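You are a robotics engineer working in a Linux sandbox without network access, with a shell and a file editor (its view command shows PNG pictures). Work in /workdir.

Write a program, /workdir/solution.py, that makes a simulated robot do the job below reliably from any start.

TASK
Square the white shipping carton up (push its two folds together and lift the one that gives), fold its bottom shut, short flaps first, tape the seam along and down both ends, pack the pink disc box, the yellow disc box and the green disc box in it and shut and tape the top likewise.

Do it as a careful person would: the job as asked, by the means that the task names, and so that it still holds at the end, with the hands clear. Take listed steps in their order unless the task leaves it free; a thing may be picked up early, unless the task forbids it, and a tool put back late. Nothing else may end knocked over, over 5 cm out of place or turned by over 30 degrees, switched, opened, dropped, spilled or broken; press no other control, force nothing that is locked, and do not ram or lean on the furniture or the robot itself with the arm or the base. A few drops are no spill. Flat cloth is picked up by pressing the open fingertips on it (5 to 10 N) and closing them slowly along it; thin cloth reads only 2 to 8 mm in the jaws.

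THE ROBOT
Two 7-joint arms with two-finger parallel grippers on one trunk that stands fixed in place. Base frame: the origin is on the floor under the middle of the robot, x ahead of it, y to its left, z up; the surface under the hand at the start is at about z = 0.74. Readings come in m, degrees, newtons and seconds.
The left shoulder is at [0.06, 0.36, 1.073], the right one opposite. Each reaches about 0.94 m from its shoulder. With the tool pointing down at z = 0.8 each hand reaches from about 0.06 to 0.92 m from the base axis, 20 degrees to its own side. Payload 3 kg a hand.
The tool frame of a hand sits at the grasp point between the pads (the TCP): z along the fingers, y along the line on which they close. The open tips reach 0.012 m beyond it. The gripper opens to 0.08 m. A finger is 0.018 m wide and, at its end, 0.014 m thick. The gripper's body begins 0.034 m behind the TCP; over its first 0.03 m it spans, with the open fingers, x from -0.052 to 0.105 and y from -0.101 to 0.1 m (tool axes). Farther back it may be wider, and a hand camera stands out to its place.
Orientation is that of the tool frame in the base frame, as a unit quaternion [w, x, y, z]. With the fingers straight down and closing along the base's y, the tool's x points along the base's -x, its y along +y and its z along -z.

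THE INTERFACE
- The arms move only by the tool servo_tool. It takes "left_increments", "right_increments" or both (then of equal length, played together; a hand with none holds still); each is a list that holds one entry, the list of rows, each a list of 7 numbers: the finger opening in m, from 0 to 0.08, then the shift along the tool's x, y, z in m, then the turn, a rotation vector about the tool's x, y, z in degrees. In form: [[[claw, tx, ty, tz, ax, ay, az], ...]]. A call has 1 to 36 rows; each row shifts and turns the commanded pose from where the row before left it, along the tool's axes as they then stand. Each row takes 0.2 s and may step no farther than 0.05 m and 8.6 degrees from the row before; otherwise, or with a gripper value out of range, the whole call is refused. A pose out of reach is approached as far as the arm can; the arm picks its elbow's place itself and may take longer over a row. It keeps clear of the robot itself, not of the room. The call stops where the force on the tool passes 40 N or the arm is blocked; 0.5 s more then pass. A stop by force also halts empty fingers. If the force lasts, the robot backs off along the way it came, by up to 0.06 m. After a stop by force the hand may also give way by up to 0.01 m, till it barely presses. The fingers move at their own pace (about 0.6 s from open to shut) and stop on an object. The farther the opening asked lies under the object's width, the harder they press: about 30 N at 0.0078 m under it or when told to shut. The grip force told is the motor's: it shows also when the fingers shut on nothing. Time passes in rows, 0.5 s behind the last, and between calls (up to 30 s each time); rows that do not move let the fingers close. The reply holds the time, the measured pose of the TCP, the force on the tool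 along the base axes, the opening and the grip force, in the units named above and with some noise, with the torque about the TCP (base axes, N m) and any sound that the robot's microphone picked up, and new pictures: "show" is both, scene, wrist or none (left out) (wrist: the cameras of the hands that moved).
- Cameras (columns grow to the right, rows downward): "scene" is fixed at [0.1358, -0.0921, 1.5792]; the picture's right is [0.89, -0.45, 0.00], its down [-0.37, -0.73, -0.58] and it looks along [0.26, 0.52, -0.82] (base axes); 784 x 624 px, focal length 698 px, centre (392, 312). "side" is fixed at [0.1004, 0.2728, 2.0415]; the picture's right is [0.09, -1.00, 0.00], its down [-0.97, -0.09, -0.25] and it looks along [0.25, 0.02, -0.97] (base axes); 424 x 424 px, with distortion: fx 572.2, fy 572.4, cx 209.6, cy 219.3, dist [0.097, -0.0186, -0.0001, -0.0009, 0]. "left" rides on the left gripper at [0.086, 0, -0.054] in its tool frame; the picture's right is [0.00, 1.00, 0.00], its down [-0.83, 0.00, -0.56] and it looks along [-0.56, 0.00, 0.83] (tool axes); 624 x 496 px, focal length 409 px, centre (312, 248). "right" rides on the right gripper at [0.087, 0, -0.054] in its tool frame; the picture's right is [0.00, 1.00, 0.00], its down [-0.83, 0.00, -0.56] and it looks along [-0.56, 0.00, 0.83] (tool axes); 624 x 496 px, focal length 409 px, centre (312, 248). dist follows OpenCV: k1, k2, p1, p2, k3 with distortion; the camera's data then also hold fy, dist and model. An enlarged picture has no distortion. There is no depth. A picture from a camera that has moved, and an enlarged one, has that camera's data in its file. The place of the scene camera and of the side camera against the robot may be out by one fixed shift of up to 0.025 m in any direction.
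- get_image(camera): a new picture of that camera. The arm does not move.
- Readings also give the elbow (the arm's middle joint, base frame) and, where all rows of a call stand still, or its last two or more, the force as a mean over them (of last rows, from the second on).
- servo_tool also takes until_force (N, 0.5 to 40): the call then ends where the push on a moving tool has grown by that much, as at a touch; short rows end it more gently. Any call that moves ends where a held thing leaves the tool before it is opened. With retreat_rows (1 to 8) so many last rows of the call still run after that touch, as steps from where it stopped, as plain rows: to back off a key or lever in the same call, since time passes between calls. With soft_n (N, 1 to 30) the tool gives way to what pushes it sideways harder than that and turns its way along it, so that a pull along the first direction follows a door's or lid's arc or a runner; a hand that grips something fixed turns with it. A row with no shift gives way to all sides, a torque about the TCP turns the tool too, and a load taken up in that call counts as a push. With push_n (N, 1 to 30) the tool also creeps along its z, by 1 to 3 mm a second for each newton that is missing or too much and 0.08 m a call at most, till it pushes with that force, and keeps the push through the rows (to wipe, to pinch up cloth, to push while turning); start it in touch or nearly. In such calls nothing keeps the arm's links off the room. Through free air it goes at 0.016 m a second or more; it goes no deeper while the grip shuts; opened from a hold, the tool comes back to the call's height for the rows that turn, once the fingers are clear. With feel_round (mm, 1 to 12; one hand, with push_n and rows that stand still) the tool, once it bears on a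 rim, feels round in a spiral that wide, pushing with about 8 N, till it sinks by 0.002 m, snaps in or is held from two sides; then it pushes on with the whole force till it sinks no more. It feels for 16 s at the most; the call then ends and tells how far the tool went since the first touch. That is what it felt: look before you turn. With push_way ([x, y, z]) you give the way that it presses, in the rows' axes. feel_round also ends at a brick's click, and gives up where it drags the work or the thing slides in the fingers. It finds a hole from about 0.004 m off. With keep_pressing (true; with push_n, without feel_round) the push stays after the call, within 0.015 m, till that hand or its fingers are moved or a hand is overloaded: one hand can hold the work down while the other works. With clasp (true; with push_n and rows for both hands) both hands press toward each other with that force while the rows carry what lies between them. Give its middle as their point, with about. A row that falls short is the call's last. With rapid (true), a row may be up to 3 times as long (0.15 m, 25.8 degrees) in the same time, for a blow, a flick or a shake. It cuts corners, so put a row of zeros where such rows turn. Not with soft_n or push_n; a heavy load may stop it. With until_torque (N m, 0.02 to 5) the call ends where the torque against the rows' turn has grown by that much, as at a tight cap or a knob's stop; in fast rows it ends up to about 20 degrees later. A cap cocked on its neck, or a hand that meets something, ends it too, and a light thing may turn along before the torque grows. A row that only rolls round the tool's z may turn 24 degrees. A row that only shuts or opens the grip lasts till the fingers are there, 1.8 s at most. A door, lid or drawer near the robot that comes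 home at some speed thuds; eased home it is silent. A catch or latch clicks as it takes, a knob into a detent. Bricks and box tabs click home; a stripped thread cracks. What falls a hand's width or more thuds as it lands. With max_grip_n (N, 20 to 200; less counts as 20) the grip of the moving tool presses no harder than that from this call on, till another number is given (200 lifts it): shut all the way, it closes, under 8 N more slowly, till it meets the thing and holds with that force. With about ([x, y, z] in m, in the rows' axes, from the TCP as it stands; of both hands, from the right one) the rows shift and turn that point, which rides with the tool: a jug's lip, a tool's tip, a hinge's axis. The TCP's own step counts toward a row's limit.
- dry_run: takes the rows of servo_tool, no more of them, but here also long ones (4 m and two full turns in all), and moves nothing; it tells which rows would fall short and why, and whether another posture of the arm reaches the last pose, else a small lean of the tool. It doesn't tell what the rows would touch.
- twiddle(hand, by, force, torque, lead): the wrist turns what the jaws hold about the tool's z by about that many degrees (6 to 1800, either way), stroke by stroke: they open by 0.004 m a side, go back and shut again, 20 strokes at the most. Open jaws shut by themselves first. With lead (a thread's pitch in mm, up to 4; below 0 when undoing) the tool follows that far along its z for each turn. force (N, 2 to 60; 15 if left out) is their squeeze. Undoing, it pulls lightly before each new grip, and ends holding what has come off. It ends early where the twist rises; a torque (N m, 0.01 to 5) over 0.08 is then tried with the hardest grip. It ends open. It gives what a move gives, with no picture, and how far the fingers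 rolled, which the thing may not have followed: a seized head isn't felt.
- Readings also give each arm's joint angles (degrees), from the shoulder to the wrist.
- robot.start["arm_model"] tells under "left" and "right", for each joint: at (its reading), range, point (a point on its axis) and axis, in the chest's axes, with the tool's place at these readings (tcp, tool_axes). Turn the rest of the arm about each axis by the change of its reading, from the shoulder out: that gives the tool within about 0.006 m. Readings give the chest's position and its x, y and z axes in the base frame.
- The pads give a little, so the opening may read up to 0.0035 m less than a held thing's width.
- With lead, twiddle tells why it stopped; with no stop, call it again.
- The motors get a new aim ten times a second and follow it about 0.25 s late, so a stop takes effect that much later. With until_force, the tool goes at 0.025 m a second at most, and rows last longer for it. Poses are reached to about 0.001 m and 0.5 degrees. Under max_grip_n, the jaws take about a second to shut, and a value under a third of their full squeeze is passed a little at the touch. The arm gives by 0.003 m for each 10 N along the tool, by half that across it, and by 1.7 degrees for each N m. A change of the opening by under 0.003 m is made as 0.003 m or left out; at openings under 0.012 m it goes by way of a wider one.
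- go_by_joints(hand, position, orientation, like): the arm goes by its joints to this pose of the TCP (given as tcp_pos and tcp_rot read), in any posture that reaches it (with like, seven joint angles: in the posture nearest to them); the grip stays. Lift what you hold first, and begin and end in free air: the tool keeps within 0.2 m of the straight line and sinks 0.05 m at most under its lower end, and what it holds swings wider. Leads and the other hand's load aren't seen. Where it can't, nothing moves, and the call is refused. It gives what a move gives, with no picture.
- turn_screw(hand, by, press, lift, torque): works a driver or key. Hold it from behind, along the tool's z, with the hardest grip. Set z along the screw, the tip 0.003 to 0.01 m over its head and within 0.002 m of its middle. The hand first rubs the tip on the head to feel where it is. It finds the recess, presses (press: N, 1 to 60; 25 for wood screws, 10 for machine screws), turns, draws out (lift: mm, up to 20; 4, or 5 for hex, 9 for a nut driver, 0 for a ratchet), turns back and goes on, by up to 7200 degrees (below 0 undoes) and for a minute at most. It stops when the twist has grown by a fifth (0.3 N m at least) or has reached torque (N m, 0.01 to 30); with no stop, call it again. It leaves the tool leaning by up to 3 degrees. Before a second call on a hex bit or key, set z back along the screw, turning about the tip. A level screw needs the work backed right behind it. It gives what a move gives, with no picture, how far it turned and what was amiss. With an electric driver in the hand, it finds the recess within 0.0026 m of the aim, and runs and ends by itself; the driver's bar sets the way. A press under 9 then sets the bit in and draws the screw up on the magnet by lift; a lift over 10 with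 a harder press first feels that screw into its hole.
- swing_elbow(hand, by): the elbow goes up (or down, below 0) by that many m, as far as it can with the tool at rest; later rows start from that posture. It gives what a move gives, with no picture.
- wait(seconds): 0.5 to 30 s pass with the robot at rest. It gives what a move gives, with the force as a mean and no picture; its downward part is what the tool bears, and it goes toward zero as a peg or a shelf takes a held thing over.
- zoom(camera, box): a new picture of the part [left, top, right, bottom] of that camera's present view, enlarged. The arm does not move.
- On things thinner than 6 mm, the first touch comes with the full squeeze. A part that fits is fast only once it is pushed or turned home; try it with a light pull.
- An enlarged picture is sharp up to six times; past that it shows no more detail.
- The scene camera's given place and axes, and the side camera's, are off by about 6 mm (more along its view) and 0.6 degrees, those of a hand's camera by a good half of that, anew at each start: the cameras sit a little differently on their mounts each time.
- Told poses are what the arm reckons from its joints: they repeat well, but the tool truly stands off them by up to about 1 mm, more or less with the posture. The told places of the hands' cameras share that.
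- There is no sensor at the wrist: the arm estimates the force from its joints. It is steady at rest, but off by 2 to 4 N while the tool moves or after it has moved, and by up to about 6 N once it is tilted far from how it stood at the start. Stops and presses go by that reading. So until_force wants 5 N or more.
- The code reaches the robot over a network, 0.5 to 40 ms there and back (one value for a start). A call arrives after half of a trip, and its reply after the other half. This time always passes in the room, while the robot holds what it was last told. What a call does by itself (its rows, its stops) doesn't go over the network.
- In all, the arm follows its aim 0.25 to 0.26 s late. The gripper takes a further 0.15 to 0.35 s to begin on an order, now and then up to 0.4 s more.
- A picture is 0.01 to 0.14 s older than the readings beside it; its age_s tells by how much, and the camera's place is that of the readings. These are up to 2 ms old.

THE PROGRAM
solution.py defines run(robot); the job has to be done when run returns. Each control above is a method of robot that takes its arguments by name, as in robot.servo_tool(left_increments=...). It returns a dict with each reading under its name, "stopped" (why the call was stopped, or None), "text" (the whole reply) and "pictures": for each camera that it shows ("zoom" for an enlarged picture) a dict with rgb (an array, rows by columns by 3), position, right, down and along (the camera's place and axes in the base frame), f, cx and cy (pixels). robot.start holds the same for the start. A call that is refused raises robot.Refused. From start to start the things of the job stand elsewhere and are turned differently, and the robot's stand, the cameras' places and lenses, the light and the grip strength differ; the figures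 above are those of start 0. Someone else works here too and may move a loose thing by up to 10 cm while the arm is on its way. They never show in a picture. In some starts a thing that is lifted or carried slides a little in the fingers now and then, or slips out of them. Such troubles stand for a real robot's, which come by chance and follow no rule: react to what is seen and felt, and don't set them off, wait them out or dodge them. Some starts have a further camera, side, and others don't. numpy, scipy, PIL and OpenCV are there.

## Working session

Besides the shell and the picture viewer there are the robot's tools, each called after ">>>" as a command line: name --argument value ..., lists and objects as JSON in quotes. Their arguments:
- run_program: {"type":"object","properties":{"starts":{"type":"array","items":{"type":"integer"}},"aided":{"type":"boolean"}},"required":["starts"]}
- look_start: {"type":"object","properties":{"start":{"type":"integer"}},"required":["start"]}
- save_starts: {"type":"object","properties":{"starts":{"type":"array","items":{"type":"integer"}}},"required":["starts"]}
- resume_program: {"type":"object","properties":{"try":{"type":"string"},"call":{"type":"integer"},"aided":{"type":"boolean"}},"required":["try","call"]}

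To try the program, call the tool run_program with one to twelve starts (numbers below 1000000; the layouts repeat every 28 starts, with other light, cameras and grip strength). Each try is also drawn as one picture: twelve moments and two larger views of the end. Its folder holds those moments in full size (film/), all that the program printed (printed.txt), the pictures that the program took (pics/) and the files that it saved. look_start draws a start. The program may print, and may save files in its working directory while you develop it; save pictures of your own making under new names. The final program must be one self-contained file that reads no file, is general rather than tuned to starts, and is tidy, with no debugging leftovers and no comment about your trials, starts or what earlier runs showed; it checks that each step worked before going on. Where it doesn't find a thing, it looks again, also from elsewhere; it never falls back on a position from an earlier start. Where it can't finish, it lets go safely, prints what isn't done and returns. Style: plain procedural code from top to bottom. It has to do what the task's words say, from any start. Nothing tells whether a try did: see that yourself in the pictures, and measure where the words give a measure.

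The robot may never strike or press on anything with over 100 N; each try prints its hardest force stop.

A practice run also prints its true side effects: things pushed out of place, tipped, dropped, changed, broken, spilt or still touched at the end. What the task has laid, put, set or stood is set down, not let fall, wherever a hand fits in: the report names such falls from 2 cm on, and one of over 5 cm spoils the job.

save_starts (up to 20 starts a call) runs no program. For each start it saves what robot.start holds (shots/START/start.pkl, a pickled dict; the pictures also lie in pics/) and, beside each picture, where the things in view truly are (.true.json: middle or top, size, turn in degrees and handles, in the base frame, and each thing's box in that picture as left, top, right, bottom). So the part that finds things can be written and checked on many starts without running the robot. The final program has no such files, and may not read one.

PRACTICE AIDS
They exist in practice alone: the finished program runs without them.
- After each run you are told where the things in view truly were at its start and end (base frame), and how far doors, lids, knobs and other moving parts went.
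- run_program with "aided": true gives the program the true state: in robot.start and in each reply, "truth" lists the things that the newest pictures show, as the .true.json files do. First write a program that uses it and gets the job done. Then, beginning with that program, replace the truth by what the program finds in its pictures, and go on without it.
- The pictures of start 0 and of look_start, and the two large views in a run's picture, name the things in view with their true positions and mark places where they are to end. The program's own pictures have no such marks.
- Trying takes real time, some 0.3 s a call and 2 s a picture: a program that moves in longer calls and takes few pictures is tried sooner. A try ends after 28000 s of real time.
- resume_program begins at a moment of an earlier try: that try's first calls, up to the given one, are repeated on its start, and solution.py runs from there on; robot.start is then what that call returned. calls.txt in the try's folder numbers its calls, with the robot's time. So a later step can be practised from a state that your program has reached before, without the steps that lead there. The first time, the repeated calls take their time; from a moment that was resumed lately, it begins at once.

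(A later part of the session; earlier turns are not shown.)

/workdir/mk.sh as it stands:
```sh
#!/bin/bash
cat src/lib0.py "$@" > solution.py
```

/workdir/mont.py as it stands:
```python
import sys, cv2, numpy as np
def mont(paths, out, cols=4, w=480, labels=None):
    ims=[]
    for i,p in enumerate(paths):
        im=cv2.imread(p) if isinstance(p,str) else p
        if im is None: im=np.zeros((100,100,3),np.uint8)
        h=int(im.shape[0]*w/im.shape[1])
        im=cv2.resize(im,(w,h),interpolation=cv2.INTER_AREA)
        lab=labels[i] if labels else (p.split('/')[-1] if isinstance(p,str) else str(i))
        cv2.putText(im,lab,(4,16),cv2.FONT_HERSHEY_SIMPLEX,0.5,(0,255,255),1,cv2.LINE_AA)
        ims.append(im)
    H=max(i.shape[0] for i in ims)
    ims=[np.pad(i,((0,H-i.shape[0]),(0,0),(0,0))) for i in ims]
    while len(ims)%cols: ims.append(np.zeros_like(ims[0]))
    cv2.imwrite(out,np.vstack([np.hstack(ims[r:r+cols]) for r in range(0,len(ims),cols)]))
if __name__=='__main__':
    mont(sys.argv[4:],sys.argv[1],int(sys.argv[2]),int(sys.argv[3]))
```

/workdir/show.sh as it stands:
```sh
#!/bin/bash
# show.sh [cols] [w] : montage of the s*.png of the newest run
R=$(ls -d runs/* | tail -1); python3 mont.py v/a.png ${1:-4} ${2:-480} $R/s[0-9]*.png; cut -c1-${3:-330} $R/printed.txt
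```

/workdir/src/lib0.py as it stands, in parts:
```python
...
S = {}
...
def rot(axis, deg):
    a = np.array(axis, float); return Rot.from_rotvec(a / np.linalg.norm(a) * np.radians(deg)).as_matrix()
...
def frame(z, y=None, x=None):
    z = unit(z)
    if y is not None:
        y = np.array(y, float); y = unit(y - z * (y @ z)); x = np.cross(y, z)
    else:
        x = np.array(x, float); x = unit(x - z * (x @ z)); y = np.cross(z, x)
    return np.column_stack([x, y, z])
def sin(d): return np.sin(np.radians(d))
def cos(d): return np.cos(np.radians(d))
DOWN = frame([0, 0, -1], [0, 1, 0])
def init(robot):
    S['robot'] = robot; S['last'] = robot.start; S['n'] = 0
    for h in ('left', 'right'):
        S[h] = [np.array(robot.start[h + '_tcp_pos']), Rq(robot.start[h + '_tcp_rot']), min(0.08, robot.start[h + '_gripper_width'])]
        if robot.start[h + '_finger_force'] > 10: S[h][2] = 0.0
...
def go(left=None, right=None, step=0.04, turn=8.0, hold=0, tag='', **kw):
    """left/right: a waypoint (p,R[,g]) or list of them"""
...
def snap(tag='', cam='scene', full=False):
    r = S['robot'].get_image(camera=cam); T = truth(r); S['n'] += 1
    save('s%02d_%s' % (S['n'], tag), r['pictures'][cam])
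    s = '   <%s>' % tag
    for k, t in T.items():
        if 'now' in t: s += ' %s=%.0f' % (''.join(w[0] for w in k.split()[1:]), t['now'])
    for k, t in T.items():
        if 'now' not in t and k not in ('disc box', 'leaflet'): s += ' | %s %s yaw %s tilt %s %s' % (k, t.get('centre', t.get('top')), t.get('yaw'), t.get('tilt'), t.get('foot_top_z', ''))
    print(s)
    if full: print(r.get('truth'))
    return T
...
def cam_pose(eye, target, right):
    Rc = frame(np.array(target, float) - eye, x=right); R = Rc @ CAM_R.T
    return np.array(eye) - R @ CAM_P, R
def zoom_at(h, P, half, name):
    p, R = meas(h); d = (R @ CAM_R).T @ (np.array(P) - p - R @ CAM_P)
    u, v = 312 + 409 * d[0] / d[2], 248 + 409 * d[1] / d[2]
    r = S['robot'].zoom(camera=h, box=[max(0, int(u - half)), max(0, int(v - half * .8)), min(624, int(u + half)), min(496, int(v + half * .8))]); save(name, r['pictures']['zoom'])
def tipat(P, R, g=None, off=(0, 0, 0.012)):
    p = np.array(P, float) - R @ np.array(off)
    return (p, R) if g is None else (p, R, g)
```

View /workdir/v/a.png

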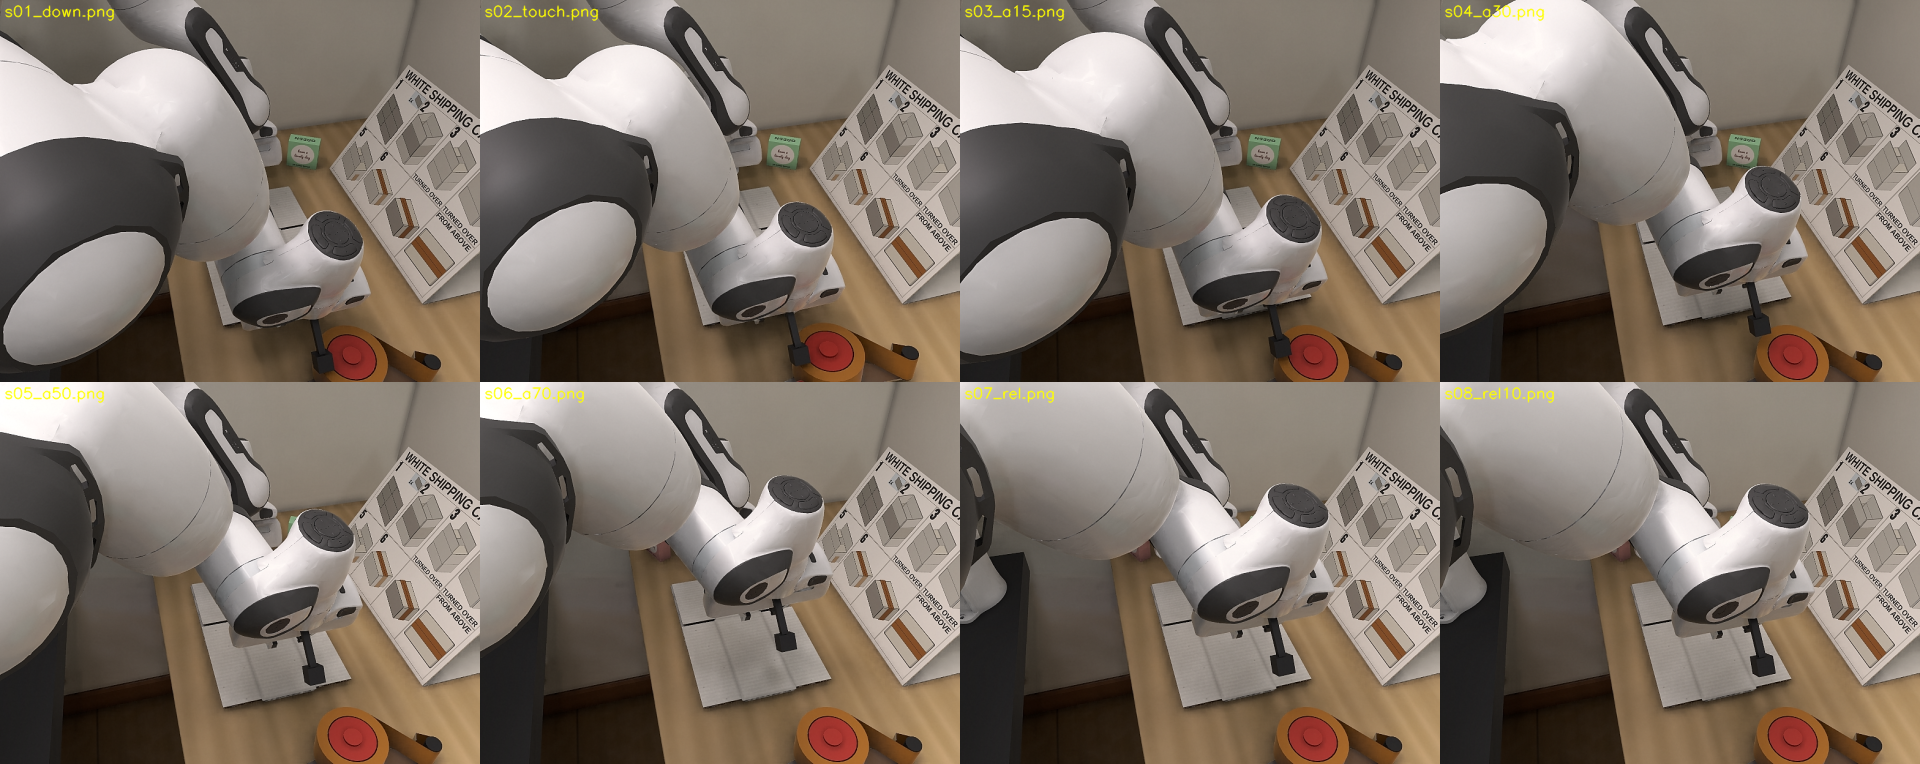

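```bash
cd /workdir; python3 - <<'EOF'
s=open('src/lib0.py').read()
s=s.replace("S = {}\n","S = {}\n_LOG = open('log.txt','w')\ndef print(*a):\n    _LOG.write(' '.join(str(x) for x in a)+'\\n'); _LOG.flush()\n",1)
s=s.replace("if 'now' not in t and k not in ('disc box', 'leaflet'):","if 'now' not in t and k in S.get('watch',('C',)):")
open('src/lib0.py','w').write(s)
EOF
sed -i 's/printed.txt/log.txt/' show.sh
cat > src/e1.py <<'EOF'
def run(robot):
    init(robot)
    C = np.array([0.57,0.19,0.74]); u = -Y; w = X
    # photograph the right hand with the left camera
    P = np.array([0.5,-0.1,1.1])
    go(cam_pose([0.5,0.25,1.15], [0.5,-0.1,1.15], -X), (P, DOWN, 0.04), tag='photo')
    zoom_at('left', P+0.08*Z, 200, 's00_handx')
    go(right=(P, rot(Z,90)@DOWN))
    zoom_at('left', P+0.08*Z, 200, 's00_handy')
    RL = frame(-Z*cos(25) + u*sin(25), x=u); RR = frame(-Z*cos(25) - u*sin(25), x=-u)
    PL = C - 0.1*u; PR = C + 0.24*u
    go(([0.45,0.3,1.1], rot(Z,20)@DOWN))
    go((PL - 0.03*u + 0.25*Z, RL, 0.04), (PR + 0.03*u + 0.2*Z, RR, 0.04))
    go(tipat(PL - 0.013*u + 0.005*Z, RL), tipat(PR + 0.02*u + 0.005*Z, RR), tag='down')
    snap('down','left')
    def arc(th): return tipat(C + u*(0.1+0.14*cos(th)+0.007) + Z*max(0.14*sin(th)-0.002, 0.005), RR)
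    go(right=arc(0), step=0.004, tag='touch'); snap('touch','left')
    for a,b in ((3,10),(10,20),(20,30),(30,45)):
        go(right=[arc(t) for t in np.linspace(a,b,8)], tag='arc%d'%b); snap('a%d'%b)
    p=S['right'][0]
    go(right=(p+0.06*u+0.02*Z,RR), step=0.01); snap('rel')
    robot.wait(seconds=10); snap('rel10')
EOF
./mk.sh src/e1.py
```

```text
(no output)
```

>>> run_program --starts '[22]' --aided true

```text
start 22: the program ran to its end; ended at 41 s after 22 calls; force stops 1, the hardest at 40 N; side effects: none; picture: runs/006_start22/film.png
truly, at the start (base frame, m): white shipping carton middle [0.57, 0.19, 0.741], turned -90.0 degrees; disc box middle [0.439, 0.422, 0.778], turned 115.0 degrees; white shipping carton inside top [0.525, 0.19, 0.813], turned -90.0 degrees; disc box middle [0.542, 0.429, 0.778], turned 42.0 degrees; disc box middle [0.754, 0.37, 0.778], turned 150.0 degrees; white shipping carton back bottom flap middle [0.485, 0.05, 0.75], turned to 0.0 degrees (shut 90.0, open 0.0); white shipping carton right bottom flap middle [0.488, 0.02, 0.744], turned to -0.0 degrees (shut 90.0, open 0.0); white shipping carton back wall middle [0.57, 0.05, 0.75], turned to 178.0 degrees (shut 90.0, open 0.0); white shipping carton right wall middle [0.57, 0.02, 0.744], turned to 2.0 degrees (shut 90.0, open 0.0); white shipping carton back top flap middle [0.655, 0.05, 0.75], turned to 0.0 degrees (shut 90.0, open 0.0); white shipping carton right top flap middle [0.652, 0.02, 0.744], turned to -0.0 degrees (shut 90.0, open 0.0); red tape gun middle [0.589, -0.186, 0.769], turned 10.0 degrees; white shipping carton front bottom flap middle [0.485, 0.19, 0.741], turned to 0.0 degrees (shut 90.0, open 0.0); white shipping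 carton left bottom flap middle [0.488, 0.22, 0.747], turned to 0.0 degrees (shut 90.0, open 0.0); white shipping carton left wall middle [0.57, 0.22, 0.747], turned to 2.0 degrees (shut 90.0, open 0.0); white shipping carton front top flap middle [0.655, 0.19, 0.741], turned to 0.0 degrees (shut 90.0, open 0.0)
truly, at the end (base frame, m): white shipping carton middle [0.57, 0.19, 0.741], turned -90.0 degrees; disc box middle [0.439, 0.422, 0.778], turned 115.0 degrees; white shipping carton inside top [0.525, 0.19, 0.813], turned -90.0 degrees; disc box middle [0.542, 0.429, 0.778], turned 42.0 degrees; disc box middle [0.754, 0.37, 0.778], turned 150.0 degrees; white shipping carton left wall middle [0.57, 0.22, 0.747], turned to 2.0 degrees (shut 90.0, open 0.0); white shipping carton left bottom flap middle [0.488, 0.22, 0.747], turned to 0.0 degrees (shut 90.0, open 0.0); white shipping carton left top flap middle [0.652, 0.22, 0.747], turned to 0.0 degrees (shut 90.0, open 0.0); white shipping carton front bottom flap middle [0.485, 0.19, 0.741], turned to 0.0 degrees (shut 90.0, open 0.0); red tape gun middle [0.591, -0.19, 0.769], turned 7.0 degrees; white shipping carton front top flap middle [0.655, 0.19, 0.741], turned to 0.0 degrees (shut 90.0, open 0.0); white shipping carton right wall middle [0.57, 0.02, 0.744], turned to 2.0 degrees (shut 90.0, open 0.0); white shipping carton back wall middle [0.57, 0.05, 0.75], turned to 178.0 degrees (shut 90.0, open 0.0); white shipping carton right bottom flap middle [0.488, 0.02, 0.744], turned to -0.0 degrees (shut 90.0, open 0.0); white shipping carton right top flap middle [0.652, 0.02, 0.744], turned to -0.0 degrees (shut 90.0, open 0.0); white shipping carton back bottom flap middle [0.485, 0.05, 0.75],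 turned to 0.0 degrees (shut 90.0, open 0.0)
truly, parts that move: white shipping carton back bottom flap turns from 90 (shut) to 0 (open) degrees: 0 at the start, 0 to 0 on the way, 0 at the end; white shipping carton right bottom flap turns from 90 (shut) to 0 (open) degrees: -0 at the start, -0 to -0 on the way, -0 at the end; white shipping carton back wall turns from 90 (shut) to 0 (open) degrees: 178 at the start, 178 to 178 on the way, 178 at the end; white shipping carton right wall turns from 90 (shut) to 0 (open) degrees: 2 at the start, 2 to 2 on the way, 2 at the end; white shipping carton back top flap turns from 90 (shut) to 0 (open) degrees: 0 at the start, 0 to 0 on the way, 0 at the end; white shipping carton right top flap turns from 90 (shut) to 0 (open) degrees: -0 at the start, -0 to -0 on the way, -0 at the end; white shipping carton front bottom flap turns from 90 (shut) to 0 (open) degrees: 0 at the start, 0 to 0 on the way, 0 at the end; white shipping carton left bottom flap turns from 90 (shut) to 0 (open) degrees: 0 at the start, 0 to 0 on the way, 0 at the end
```

```bash
cd /workdir; ./show.sh
```

```text
[photo] t=4.2 | L p=[0.5, 0.157, 1.108] e=[0.4, 0.2, -0.4] F=[3.1, 0.0, -2.7] T=[-0.31, -0.21, -0.26] g=0.0801/0 | R p=[0.499, -0.101, 1.101] e=[-0.8, -0.7, 0.8] F=[-0.3, 0.5, 1.4] T=[-0.07, 0.19, 0.06] g=0.0400/0
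[] t=7.1 | R p=[0.499, -0.101, 1.1] e=[-0.6, -0.7, 0.3] F=[-0.1, -0.6, 0.8] T=[0.0, 0.03, 0.03] g=0.0400/0
[] t=11.2 | L p=[0.45, 0.3, 1.1] e=[0.0, -0.4, 0.5] F=[0.8, -0.1, 0.4] T=[0.05, 0.13, -0.06] g=0.0801/0
[] t=16.3 | L p=[0.569, 0.32, 0.99] e=[-0.7, 0.4, 0.2] F=[1.0, -1.1, 0.3] T=[-0.07, -0.07, -0.16] g=0.0400/0 | R p=[0.57, -0.081, 0.94] e=[-0.4, -0.9, 0.1] F=[-1.0, -1.2, -0.2] T=[0.2, 0.04, 0.03] g=0.0400/0
[down] t=18.2 | L p=[0.569, 0.309, 0.77] e=[0.0, 0.0, 0.0] F=[1.3, -1.3, -0.9] T=[0.1, 0.1, -0.12] g=0.0400/0 | R p=[0.571, -0.074, 0.771] e=[0.0, 0.0, 0.0] F=[1.6, 0.3, 2.0] T=[-0.18, 0.23, 0.14] g=0.0400/0
     !! stopped in row 6 (right hand): the force on the tool passed its limit at 40 N (the readings are from after the stop); the commanded pose is now the measured one
   <down> lw=2 rw=2 lbf=0 ltf=0 bw=178 rtf=-0 rbf=-0 fbf=0 ftf=0 btf=0 | C [0.57, 0.19, 0.741] yaw -90.0 tilt 0 [0.74, 0.743]
[touch] t=19.8 | R p=[0.57, -0.063, 0.765] e=[-0.4, -0.7, 9.2] F=[-7.7, -1.3, 23.8] T=[-1.58, -0.33, -0.55] g=0.0400/0
   <touch> rw=2 lw=2 bw=178 rbf=-0 rtf=-0 lbf=0 ltf=0 bbf=0 btf=0 fbf=0 | C [0.57, 0.19, 0.741] yaw -90.0 tilt 0 [0.74, 0.743]
[arc10] t=22.0 | R p=[0.569, -0.06, 0.773] e=[-1.4, -0.3, -0.6] F=[-0.2, -1.4, -0.1] T=[0.11, 0.15, 0.15] g=0.0400/0
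   <a10> rw=2 lw=2 bw=178 rbf=-0 rtf=-0 lbf=0 ltf=0 bbf=0 btf=0 fbf=0 | C [0.57, 0.19, 0.741] yaw -90.0 tilt 0 [0.74, 0.743]
[arc20] t=24.1 | R p=[0.569, -0.054, 0.796] e=[-0.7, -0.7, -0.6] F=[0.8, -1.8, -0.6] T=[0.07, 0.24, 0.06] g=0.0400/0
   <a20> lw=2 rw=2 bw=178 lbf=0 rbf=-0 ltf=0 rtf=-0 bbf=0 btf=0 fbf=0 | C [0.57, 0.19, 0.741] yaw -90.0 tilt 0 [0.74, 0.743]
[arc30] t=26.3 | R p=[0.569, -0.044, 0.818] e=[-0.6, -1.2, -0.7] F=[0.4, -1.1, -1.6] T=[0.1, 0.27, 0.16] g=0.0400/0
   <a30> lw=2 rw=2 bw=178 lbf=0 ltf=0 rbf=-0 rtf=-0 bbf=0 btf=0 fbf=0 ftf=0 | C [0.57, 0.19, 0.741] yaw -90.0 tilt 0 [0.74, 0.743]
[arc45] t=28.5 | R p=[0.569, -0.023, 0.847] e=[-1.1, -1.5, -0.7] F=[-1.7, -1.2, -0.9] T=[0.11, -0.02, 0.01] g=0.0400/0
   <a45> lw=2 rw=2 lbf=0 bw=178 ltf=0 rbf=-0 rtf=-0 fbf=0 bbf=0 ftf=0 btf=0 | C [0.57, 0.19, 0.741] yaw -90.0 tilt 0 [0.74, 0.743]
[] t=30.4 | R p=[0.568, -0.083, 0.867] e=[-1.6, -1.6, -1.0] F=[-0.6, -0.6, 1.1] T=[0.04, 0.16, 0.14] g=0.0400/0
   <rel> lw=2 lbf=0 ltf=0 fbf=0 ftf=0 rw=2 bw=178 rbf=-0 rtf=-0 bbf=0 | C [0.57, 0.19, 0.741] yaw -90.0 tilt 0 [0.74, 0.743]
   <rel10> lw=2 lbf=0 ltf=0 fbf=0 ftf=0 rw=2 bw=178 rbf=-0 rtf=-0 bbf=0 | C [0.57, 0.19, 0.741] yaw -90.0 tilt 0 [0.74, 0.743]
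```

View /workdir/v/a.png

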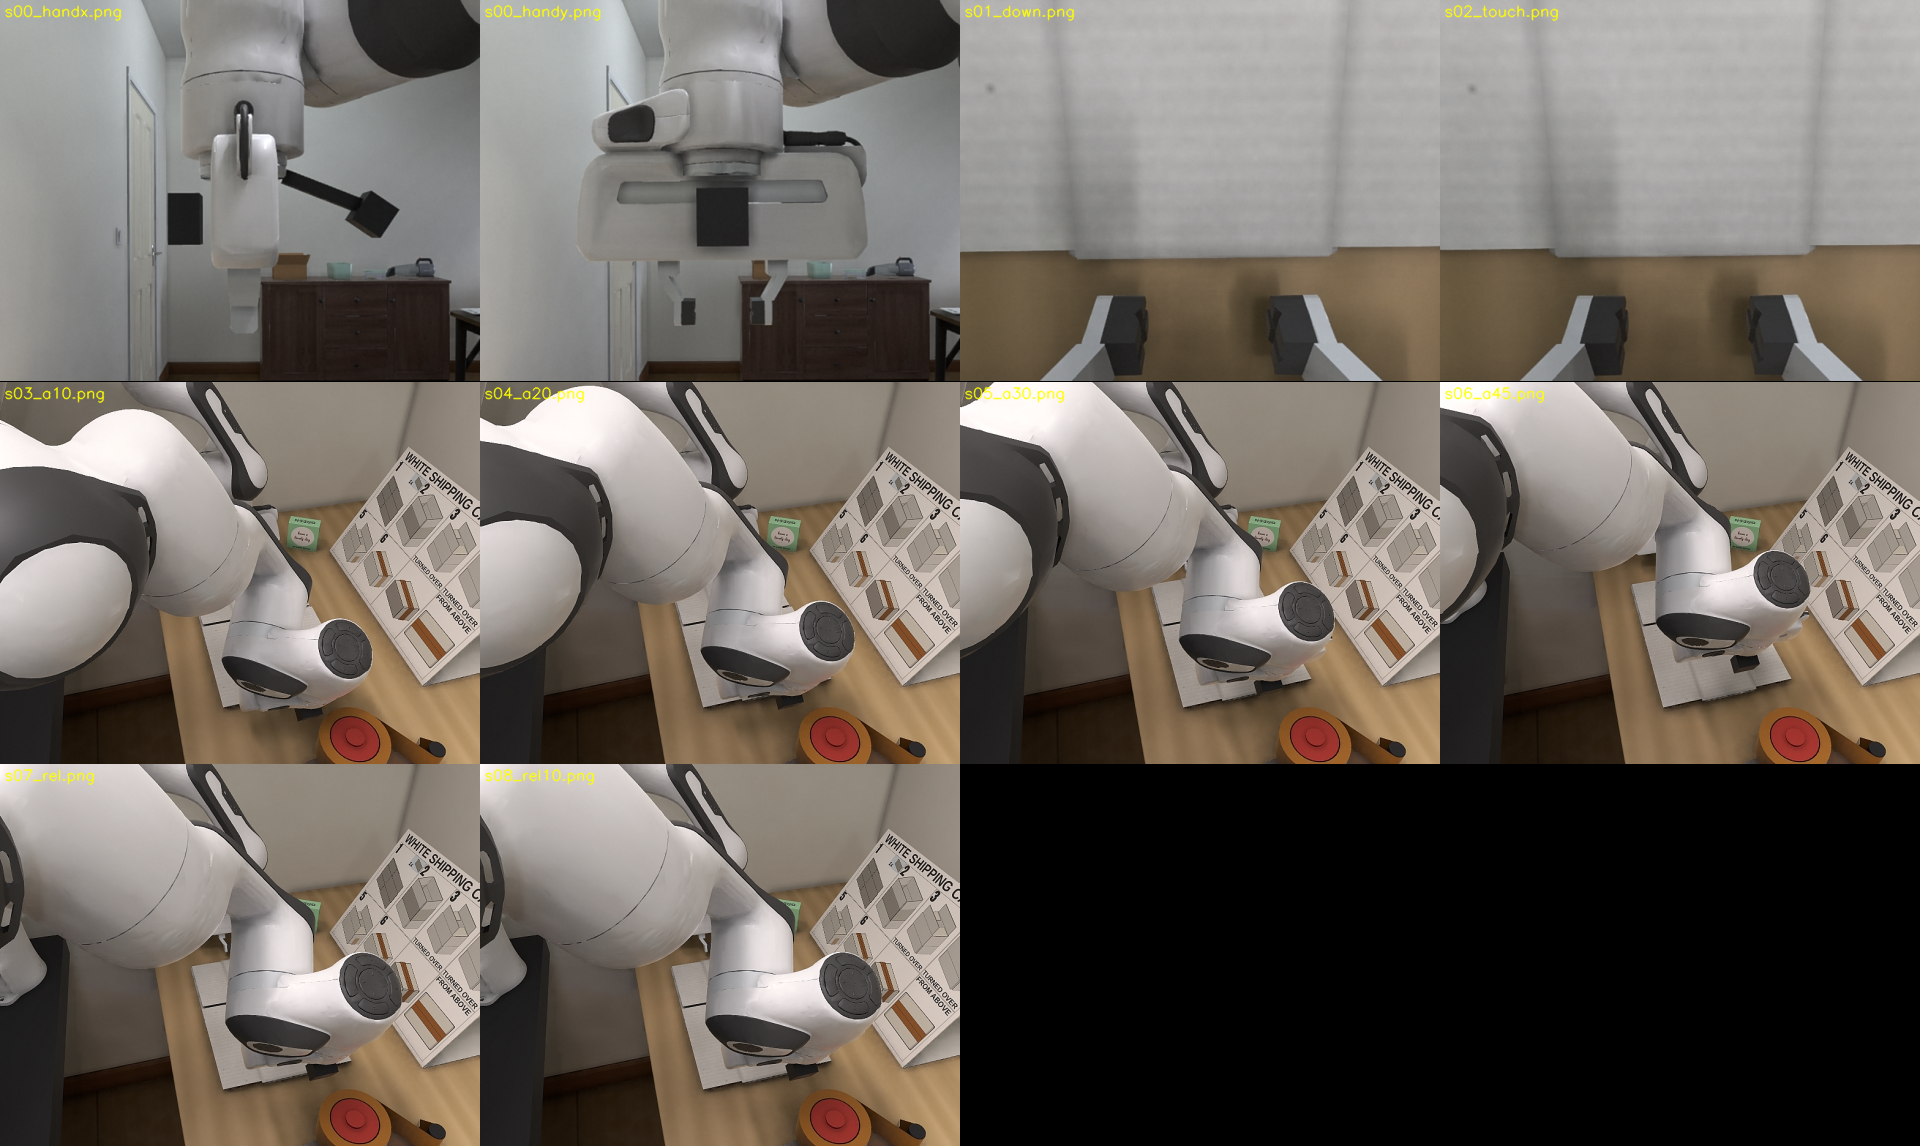

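```bash
cd /workdir; cat > ortho.py <<'EOF'
import pickle, numpy as np, cv2
def ortho(pic, origin, ax, ay, xr, yr, res=0.0005, grid=0.02):
    """resample pic on the plane origin + a*ax + b*ay; a to the right, b up"""
    a=np.arange(xr[0],xr[1],res); b=np.arange(yr[1],yr[0],-res)
    P=np.array(origin)+a[None,:,None]*np.array(ax)+b[:,None,None]*np.array(ay)-pic['position']
    d=P@pic['along']; u=pic['cx']+pic['f']*(P@pic['right'])/d; v=pic['cy']+pic['f']*(P@pic['down'])/d
    im=cv2.remap(np.ascontiguousarray(pic['rgb'][:,:,::-1]),(u-.5).astype(np.float32),(v-.5).astype(np.float32),cv2.INTER_LINEAR)
    if grid:
        ov=im.copy()
        for g in np.arange(np.ceil(xr[0]/grid)*grid,xr[1],grid):
            x=int(round((g-xr[0])/res)); cv2.line(ov,(x,0),(x,im.shape[0]),(0,255,0),1)
        for g in np.arange(np.ceil(yr[0]/grid)*grid,yr[1],grid):
            y=int(round((yr[1]-g)/res)); cv2.line(ov,(0,y),(im.shape[1],y),(0,255,0),1)
        im=cv2.addWeighted(im,0.75,ov,0.25,0)
        for g in np.arange(np.ceil(xr[0]/grid)*grid,xr[1],grid):
            cv2.putText(im,'%d'%round(g*1000),(int(round((g-xr[0])/res))+1,10),0,0.35,(0,255,255),1)
        for g in np.arange(np.ceil(yr[0]/grid)*grid,yr[1],grid):
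            cv2.putText(im,'%d'%round(g*1000),(0,int(round((yr[1]-g)/res))-1),0,0.35,(0,255,255),1)
    return im
def L(p): return pickle.load(open(p,'rb'))
EOF
python3 - <<'EOF'
from ortho import *
R='runs/006_start22/'
a=ortho(L(R+'s00_handx.pkl'),[0.4994,-0.101,1.101],[-1,0,0],[0,0,1],(-0.08,0.14),(-0.03,0.22),0.0004)
b=ortho(L(R+'s00_handy.pkl'),[0.4994,-0.101,1.1005],[-1,0,0],[0,0,1],(-0.12,0.12),(-0.03,0.22),0.0004)
# gun in its own frame
from scipy.spatial.transform import Rotation as Ro
M=Ro.from_euler('z',-4,degrees=True).as_matrix()
c=ortho(L('runs/004_start0/gun_all.pkl'),[0.47,-0.081,0.79],M[:,0],M[:,1],(-0.18,0.18),(-0.08,0.08),0.0004)
d=ortho(L('runs/004_start0/nose_top.pkl'),[0.47,-0.081,0.793],M[:,0],M[:,1],(0.09,0.17),(-0.08,0.0),0.0002,0.01)
top=np.hstack([a,b]); bot=np.hstack([c,d[:c.shape[0]]])
W=max(top.shape[1],bot.shape[1])
cv2.imwrite('v/a.png',np.vstack([np.pad(x,((0,0),(0,W-x.shape[1]),(0,0))) for x in (top,bot)]))
EOF
```

```text
(no output)
```

View /workdir/v/a.png

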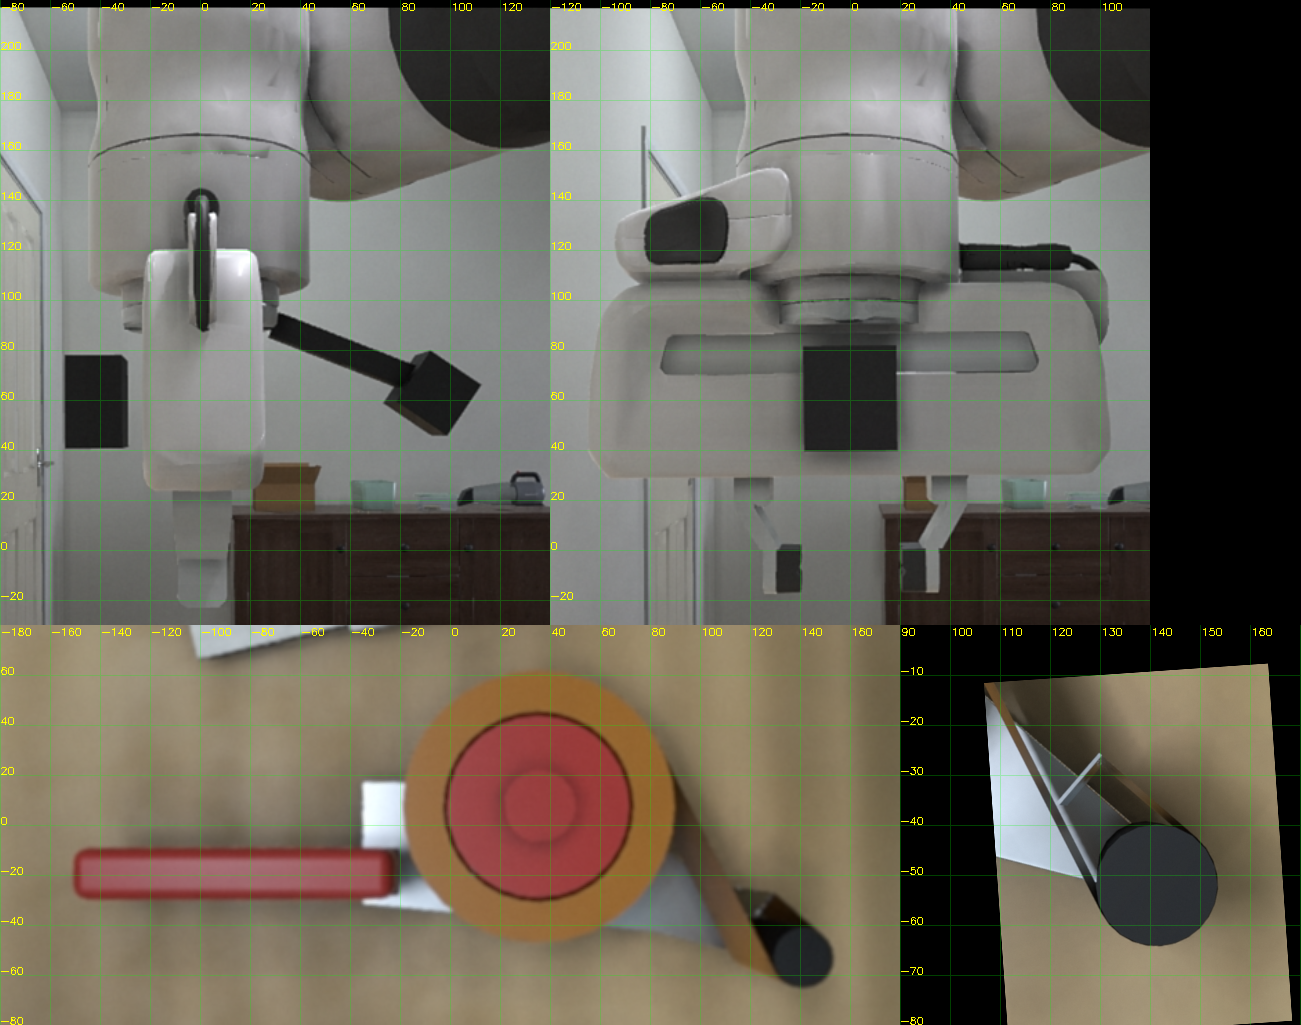

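```bash
cd /workdir; cat > src/e1.py <<'EOF'
def run(robot):
    init(robot)
    C = np.array([0.57,0.19,0.74]); u = -Y; w = X
    RL = frame(-Z*cos(25) + u*sin(25), x=u); RR = frame(-Z, x=u)
    PL = C - 0.1*u; PR = C + 0.24*u
    go((PL - 0.03*u + 0.25*Z, RL, 0.04), (PR + 0.03*u + 0.2*Z, RR, 0.04))
    go(tipat(PL - 0.013*u + 0.005*Z, RL), tipat(PR + 0.02*u + 0.002*Z, RR), tag='down', step=0.02)
    snap('down','left')
    def arc(th): return tipat(C + u*(0.1+0.14*cos(th)+0.004) + Z*max(0.14*sin(th)-0.003, 0.002), RR)
    go(right=arc(0), step=0.002, tag='touch'); snap('touch','right')
    for a,b in ((3,10),(10,20),(20,30),(30,45)):
        go(right=[arc(t) for t in np.linspace(a,b,8)], tag='arc%d'%b); snap('a%d'%b,'left')
    p=S['right'][0]
    go(right=(p+0.06*u+0.02*Z,RR), step=0.01); snap('rel')
    robot.wait(seconds=10); snap('rel10','right')
EOF
./mk.sh src/e1.py
```

```text
(no output)
```

>>> run_program --starts '[22]' --aided true

```text
start 22: the program ran to its end; ended at 30 s after 17 calls; force stops 0; side effects: none; picture: runs/007_start22/film.png
truly, at the start (base frame, m): white shipping carton middle [0.57, 0.19, 0.741], turned -90.0 degrees; disc box middle [0.439, 0.422, 0.778], turned 115.0 degrees; white shipping carton inside top [0.525, 0.19, 0.813], turned -90.0 degrees; disc box middle [0.542, 0.429, 0.778], turned 42.0 degrees; disc box middle [0.754, 0.37, 0.778], turned 150.0 degrees; white shipping carton back bottom flap middle [0.485, 0.05, 0.75], turned to 0.0 degrees (shut 90.0, open 0.0); white shipping carton right bottom flap middle [0.488, 0.02, 0.744], turned to -0.0 degrees (shut 90.0, open 0.0); white shipping carton back wall middle [0.57, 0.05, 0.75], turned to 178.0 degrees (shut 90.0, open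 0.0); white shipping carton right wall middle [0.57, 0.02, 0.744], turned to 2.0 degrees (shut 90.0, open 0.0); white shipping carton back top flap middle [0.655, 0.05, 0.75], turned to 0.0 degrees (shut 90.0, open 0.0); white shipping carton right top flap middle [0.652, 0.02, 0.744], turned to -0.0 degrees (shut 90.0, open 0.0); red tape gun middle [0.589, -0.186, 0.769], turned 10.0 degrees; white shipping carton front bottom flap middle [0.485, 0.19, 0.741], turned to 0.0 degrees (shut 90.0, open 0.0); white shipping carton left bottom flap middle [0.488, 0.22, 0.747], turned to 0.0 degrees (shut 90.0, open 0.0); white shipping carton left wall middle [0.57, 0.22, 0.747], turned to 2.0 degrees (shut 90.0, open 0.0); white shipping carton front top flap middle [0.655, 0.19, 0.741], turned to 0.0 degrees (shut 90.0, open 0.0)
truly, at the end (base frame, m): white shipping carton middle [0.57, 0.195, 0.741], turned -90.0 degrees; disc box middle [0.439, 0.422, 0.778], turned 115.0 degrees; white shipping carton inside top [0.525, 0.195, 0.813], turned -90.0 degrees; disc box middle [0.542, 0.429, 0.778], turned 42.0 degrees; disc box middle [0.754, 0.37, 0.778], turned 150.0 degrees; white shipping carton left wall middle [0.57, 0.225, 0.747], turned to 2.0 degrees (shut 90.0, open 0.0); white shipping carton left bottom flap middle [0.488, 0.225, 0.747], turned to 0.0 degrees (shut 90.0, open 0.0); white shipping carton left top flap middle [0.652, 0.225, 0.747], turned to 0.0 degrees (shut 90.0, open 0.0); white shipping carton front bottom flap middle [0.484, 0.195, 0.741], turned to 0.0 degrees (shut 90.0, open 0.0); white shipping carton front top flap middle [0.655, 0.195, 0.741], turned to 0.0 degrees (shut 90.0, open 0.0); red tape gun middle [0.589, -0.186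, 0.769], turned 10.0 degrees; white shipping carton right wall middle [0.57, 0.025, 0.744], turned to 2.0 degrees (shut 90.0, open 0.0); white shipping carton back wall middle [0.57, 0.055, 0.75], turned to 178.0 degrees (shut 90.0, open 0.0); white shipping carton right top flap middle [0.652, 0.025, 0.744], turned to -0.0 degrees (shut 90.0, open 0.0); white shipping carton right bottom flap middle [0.488, 0.025, 0.744], turned to -0.0 degrees (shut 90.0, open 0.0); white shipping carton back top flap middle [0.655, 0.055, 0.75], turned to 0.0 degrees (shut 90.0, open 0.0)
truly, parts that move: white shipping carton back bottom flap turns from 90 (shut) to 0 (open) degrees: 0 at the start, 0 to 0 on the way, 0 at the end; white shipping carton right bottom flap turns from 90 (shut) to 0 (open) degrees: -0 at the start, -0 to -0 on the way, -0 at the end; white shipping carton back wall turns from 90 (shut) to 0 (open) degrees: 178 at the start, 178 to 178 on the way, 178 at the end; white shipping carton right wall turns from 90 (shut) to 0 (open) degrees: 2 at the start, 2 to 2 on the way, 2 at the end; white shipping carton back top flap turns from 90 (shut) to 0 (open) degrees: 0 at the start, 0 to 0 on the way, 0 at the end; white shipping carton right top flap turns from 90 (shut) to 0 (open) degrees: -0 at the start, -0 to -0 on the way, -0 at the end; white shipping carton front bottom flap turns from 90 (shut) to 0 (open) degrees: 0 at the start, 0 to 0 on the way, 0 at the end; white shipping carton left bottom flap turns from 90 (shut) to 0 (open) degrees: 0 at the start, 0 to 0 on the way, 0 at the end
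```

```bash
cd /workdir; ./show.sh 4 400
```

```text
[] t=3.7 | L p=[0.569, 0.32, 0.99] e=[-1.0, 0.5, 0.0] F=[1.4, -1.2, -1.2] T=[0.04, 0.06, -0.27] g=0.0400/0 | R p=[0.57, -0.08, 0.94] e=[-0.2, 0.3, -0.3] F=[0.3, -1.8, 1.9] T=[0.0, 0.32, 0.1] g=0.0400/0
[down] t=6.6 | L p=[0.57, 0.307, 0.757] e=[-0.5, -0.7, 0.7] F=[1.9, -0.8, 1.9] T=[0.11, 0.23, -0.1] g=0.0400/0 | R p=[0.57, -0.07, 0.754] e=[-0.2, -0.1, -0.5] F=[0.8, -0.5, 1.1] T=[0.01, 0.24, 0.0] g=0.0400/0
   <down> lw=2 rw=2 lbf=0 ltf=0 bw=178 rtf=-0 rbf=-0 fbf=0 ftf=0 btf=0 | C [0.57, 0.19, 0.741] yaw -90.0 tilt 0 [0.74, 0.743]
[touch] t=8.8 | R p=[0.57, -0.054, 0.754] e=[-0.5, 0.2, 0.2] F=[-0.5, -1.1, 0.9] T=[0.04, 0.19, 0.1] g=0.0400/0
   <touch> rw=2 lw=2 bw=178 rtf=-0 rbf=-0 lbf=0 ltf=0 btf=0 bbf=0 fbf=0 | C [0.57, 0.195, 0.742] yaw -90.0 tilt 0 [0.74, 0.744]
[arc10] t=10.9 | R p=[0.57, -0.053, 0.773] e=[0.2, -0.7, -0.3] F=[-0.2, -1.1, 0.1] T=[0.14, 0.26, 0.13] g=0.0400/0
   <a10> lw=2 rw=2 bw=178 lbf=0 rtf=-0 ltf=0 rbf=-0 btf=0 bbf=0 fbf=0 | C [0.57, 0.195, 0.741] yaw -90.0 tilt 0 [0.74, 0.743]
[arc20] t=13.1 | R p=[0.57, -0.046, 0.797] e=[-0.1, -0.2, -0.1] F=[-1.2, -0.7, -0.1] T=[0.02, 0.06, 0.16] g=0.0400/0
   <a20> lw=2 rw=2 bw=178 lbf=0 ltf=0 rtf=-0 rbf=-0 btf=0 bbf=0 fbf=0 ftf=0 | C [0.57, 0.195, 0.741] yaw -90.0 tilt 0 [0.74, 0.743]
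[arc30] t=15.2 | R p=[0.57, -0.036, 0.819] e=[-0.3, -0.4, 0.0] F=[0.6, -0.8, 1.3] T=[0.11, 0.24, 0.0] g=0.0400/0
   <a30> lw=2 rw=2 bw=178 lbf=0 ltf=0 rtf=-0 rbf=-0 fbf=0 ftf=0 btf=0 bbf=0 | C [0.57, 0.195, 0.741] yaw -90.0 tilt 0 [0.74, 0.743]
[arc45] t=17.4 | R p=[0.57, -0.013, 0.848] e=[0.1, -0.1, 0.3] F=[1.0, -1.0, -0.2] T=[0.08, 0.29, 0.08] g=0.0400/0
   <a45> lw=2 rw=2 lbf=0 ltf=0 bw=178 rtf=-0 rbf=-0 fbf=0 ftf=0 btf=0 bbf=0 | C [0.57, 0.195, 0.741] yaw -90.0 tilt 0 [0.74, 0.743]
[] t=19.3 | R p=[0.569, -0.073, 0.868] e=[-0.6, -0.2, 0.5] F=[-0.9, -0.9, 0.8] T=[0.02, 0.16, 0.05] g=0.0400/0
   <rel> lw=2 lbf=0 ltf=0 fbf=0 ftf=0 rw=2 bw=178 rtf=-0 rbf=-0 btf=0 | C [0.57, 0.195, 0.741] yaw -90.0 tilt 0 [0.74, 0.743]
   <rel10> lw=2 lbf=0 ltf=0 fbf=0 ftf=0 rw=2 bw=178 rtf=-0 rbf=-0 btf=0 | C [0.57, 0.195, 0.741] yaw -90.0 tilt 0 [0.74, 0.743]
```

View /workdir/v/a.png

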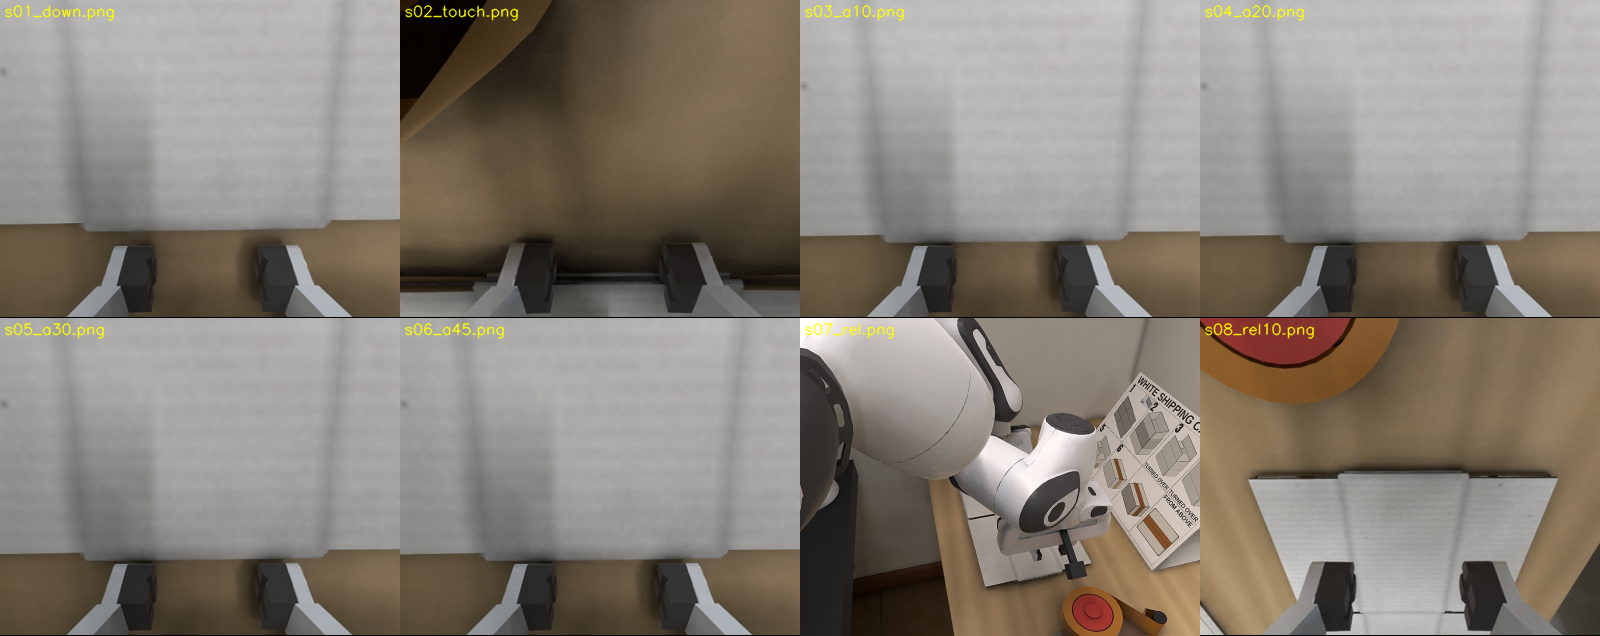

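```bash
cd /workdir; cat > src/e1.py <<'EOF'
def run(robot):
    init(robot)
    C = np.array([0.57,0.19,0.74]); u = -Y; w = X
    RL = frame(-Z*cos(25) + u*sin(25), x=u); RR = frame(-Z, x=u)
    PL = C - 0.1*u; PR = C + 0.24*u
    go((PL - 0.03*u + 0.25*Z, RL, 0.04), (PR + 0.03*u + 0.2*Z, RR, 0.04))
    go(tipat(PL - 0.011*u + 0.004*Z, RL), tipat(PR + 0.02*u + 0.002*Z, RR), tag='down', step=0.02)
    go(right=(S['right'][0]-0.04*u, RR), step=0.0015, until_force=6, tag='touch'); snap('touch','left')
    p0 = S['right'][0].copy()
    def arc(th): return (p0 + u*0.14*(cos(th)-cos(2)) + Z*0.14*(sin(th)-sin(2)), RR)
    for a,b in ((2,6),(6,12),(12,20),(20,30),(30,45)):
        go(right=[arc(t) for t in np.linspace(a,b,8)], tag='arc%d'%b); snap('a%d'%b,'left')
    p=S['right'][0]
    go(right=(p+0.06*u+0.02*Z,RR), step=0.01); snap('rel')
    robot.wait(seconds=10); snap('rel10','right')
EOF
./mk.sh src/e1.py
```

```text
(no output)
```

>>> run_program --starts '[22]' --aided true

```text
start 22: the program ran to its end; ended at 35 s after 18 calls; force stops 0; side effects: order left is still touched; picture: runs/008_start22/film.png
truly, at the start (base frame, m): white shipping carton middle [0.57, 0.19, 0.741], turned -90.0 degrees; disc box middle [0.439, 0.422, 0.778], turned 115.0 degrees; white shipping carton inside top [0.525, 0.19, 0.813], turned -90.0 degrees; disc box middle [0.542, 0.429, 0.778], turned 42.0 degrees; disc box middle [0.754, 0.37, 0.778], turned 150.0 degrees; white shipping carton back bottom flap middle [0.485, 0.05, 0.75], turned to 0.0 degrees (shut 90.0, open 0.0); white shipping carton right bottom flap middle [0.488, 0.02, 0.744], turned to -0.0 degrees (shut 90.0, open 0.0); white shipping carton back wall middle [0.57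, 0.05, 0.75], turned to 178.0 degrees (shut 90.0, open 0.0); white shipping carton right wall middle [0.57, 0.02, 0.744], turned to 2.0 degrees (shut 90.0, open 0.0); white shipping carton back top flap middle [0.655, 0.05, 0.75], turned to 0.0 degrees (shut 90.0, open 0.0); white shipping carton right top flap middle [0.652, 0.02, 0.744], turned to -0.0 degrees (shut 90.0, open 0.0); red tape gun middle [0.589, -0.186, 0.769], turned 10.0 degrees; white shipping carton front bottom flap middle [0.485, 0.19, 0.741], turned to 0.0 degrees (shut 90.0, open 0.0); white shipping carton left bottom flap middle [0.488, 0.22, 0.747], turned to 0.0 degrees (shut 90.0, open 0.0); white shipping carton left wall middle [0.57, 0.22, 0.747], turned to 2.0 degrees (shut 90.0, open 0.0); white shipping carton front top flap middle [0.655, 0.19, 0.741], turned to 0.0 degrees (shut 90.0, open 0.0)
truly, at the end (base frame, m): white shipping carton middle [0.571, 0.202, 0.741], turned -90.0 degrees; disc box middle [0.439, 0.422, 0.778], turned 115.0 degrees; white shipping carton inside top [0.526, 0.203, 0.813], turned -90.0 degrees; disc box middle [0.542, 0.429, 0.778], turned 42.0 degrees; disc box middle [0.754, 0.37, 0.778], turned 150.0 degrees; white shipping carton left wall middle [0.571, 0.233, 0.747], turned to 2.0 degrees (shut 90.0, open 0.0); white shipping carton left bottom flap middle [0.489, 0.233, 0.747], turned to 0.0 degrees (shut 90.0, open 0.0); white shipping carton left top flap middle [0.653, 0.232, 0.747], turned to 0.0 degrees (shut 90.0, open 0.0); white shipping carton front bottom flap middle [0.485, 0.203, 0.742], turned to 0.0 degrees (shut 90.0, open 0.0); white shipping carton front top flap middle [0.656, 0.202, 0.742], turned to 0.0 degrees (shut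 90.0, open 0.0); red tape gun middle [0.589, -0.186, 0.769], turned 10.0 degrees; white shipping carton right wall middle [0.569, 0.032, 0.744], turned to 2.0 degrees (shut 90.0, open 0.0); white shipping carton back wall middle [0.57, 0.063, 0.75], turned to 178.0 degrees (shut 90.0, open 0.0); white shipping carton right top flap middle [0.652, 0.032, 0.744], turned to -0.0 degrees (shut 90.0, open 0.0); white shipping carton right bottom flap middle [0.487, 0.033, 0.744], turned to -0.0 degrees (shut 90.0, open 0.0); white shipping carton back top flap middle [0.655, 0.062, 0.75], turned to 0.0 degrees (shut 90.0, open 0.0)
truly, parts that move: white shipping carton back bottom flap turns from 90 (shut) to 0 (open) degrees: 0 at the start, 0 to 0 on the way, 0 at the end; white shipping carton right bottom flap turns from 90 (shut) to 0 (open) degrees: -0 at the start, -0 to -0 on the way, -0 at the end; white shipping carton back wall turns from 90 (shut) to 0 (open) degrees: 178 at the start, 178 to 178 on the way, 178 at the end; white shipping carton right wall turns from 90 (shut) to 0 (open) degrees: 2 at the start, 2 to 2 on the way, 2 at the end; white shipping carton back top flap turns from 90 (shut) to 0 (open) degrees: 0 at the start, 0 to 0 on the way, 0 at the end; white shipping carton right top flap turns from 90 (shut) to 0 (open) degrees: -0 at the start, -0 to -0 on the way, -0 at the end; white shipping carton front bottom flap turns from 90 (shut) to 0 (open) degrees: 0 at the start, 0 to 0 on the way, 0 at the end; white shipping carton left bottom flap turns from 90 (shut) to 0 (open) degrees: 0 at the start, 0 to 0 on the way, 0 at the end
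```

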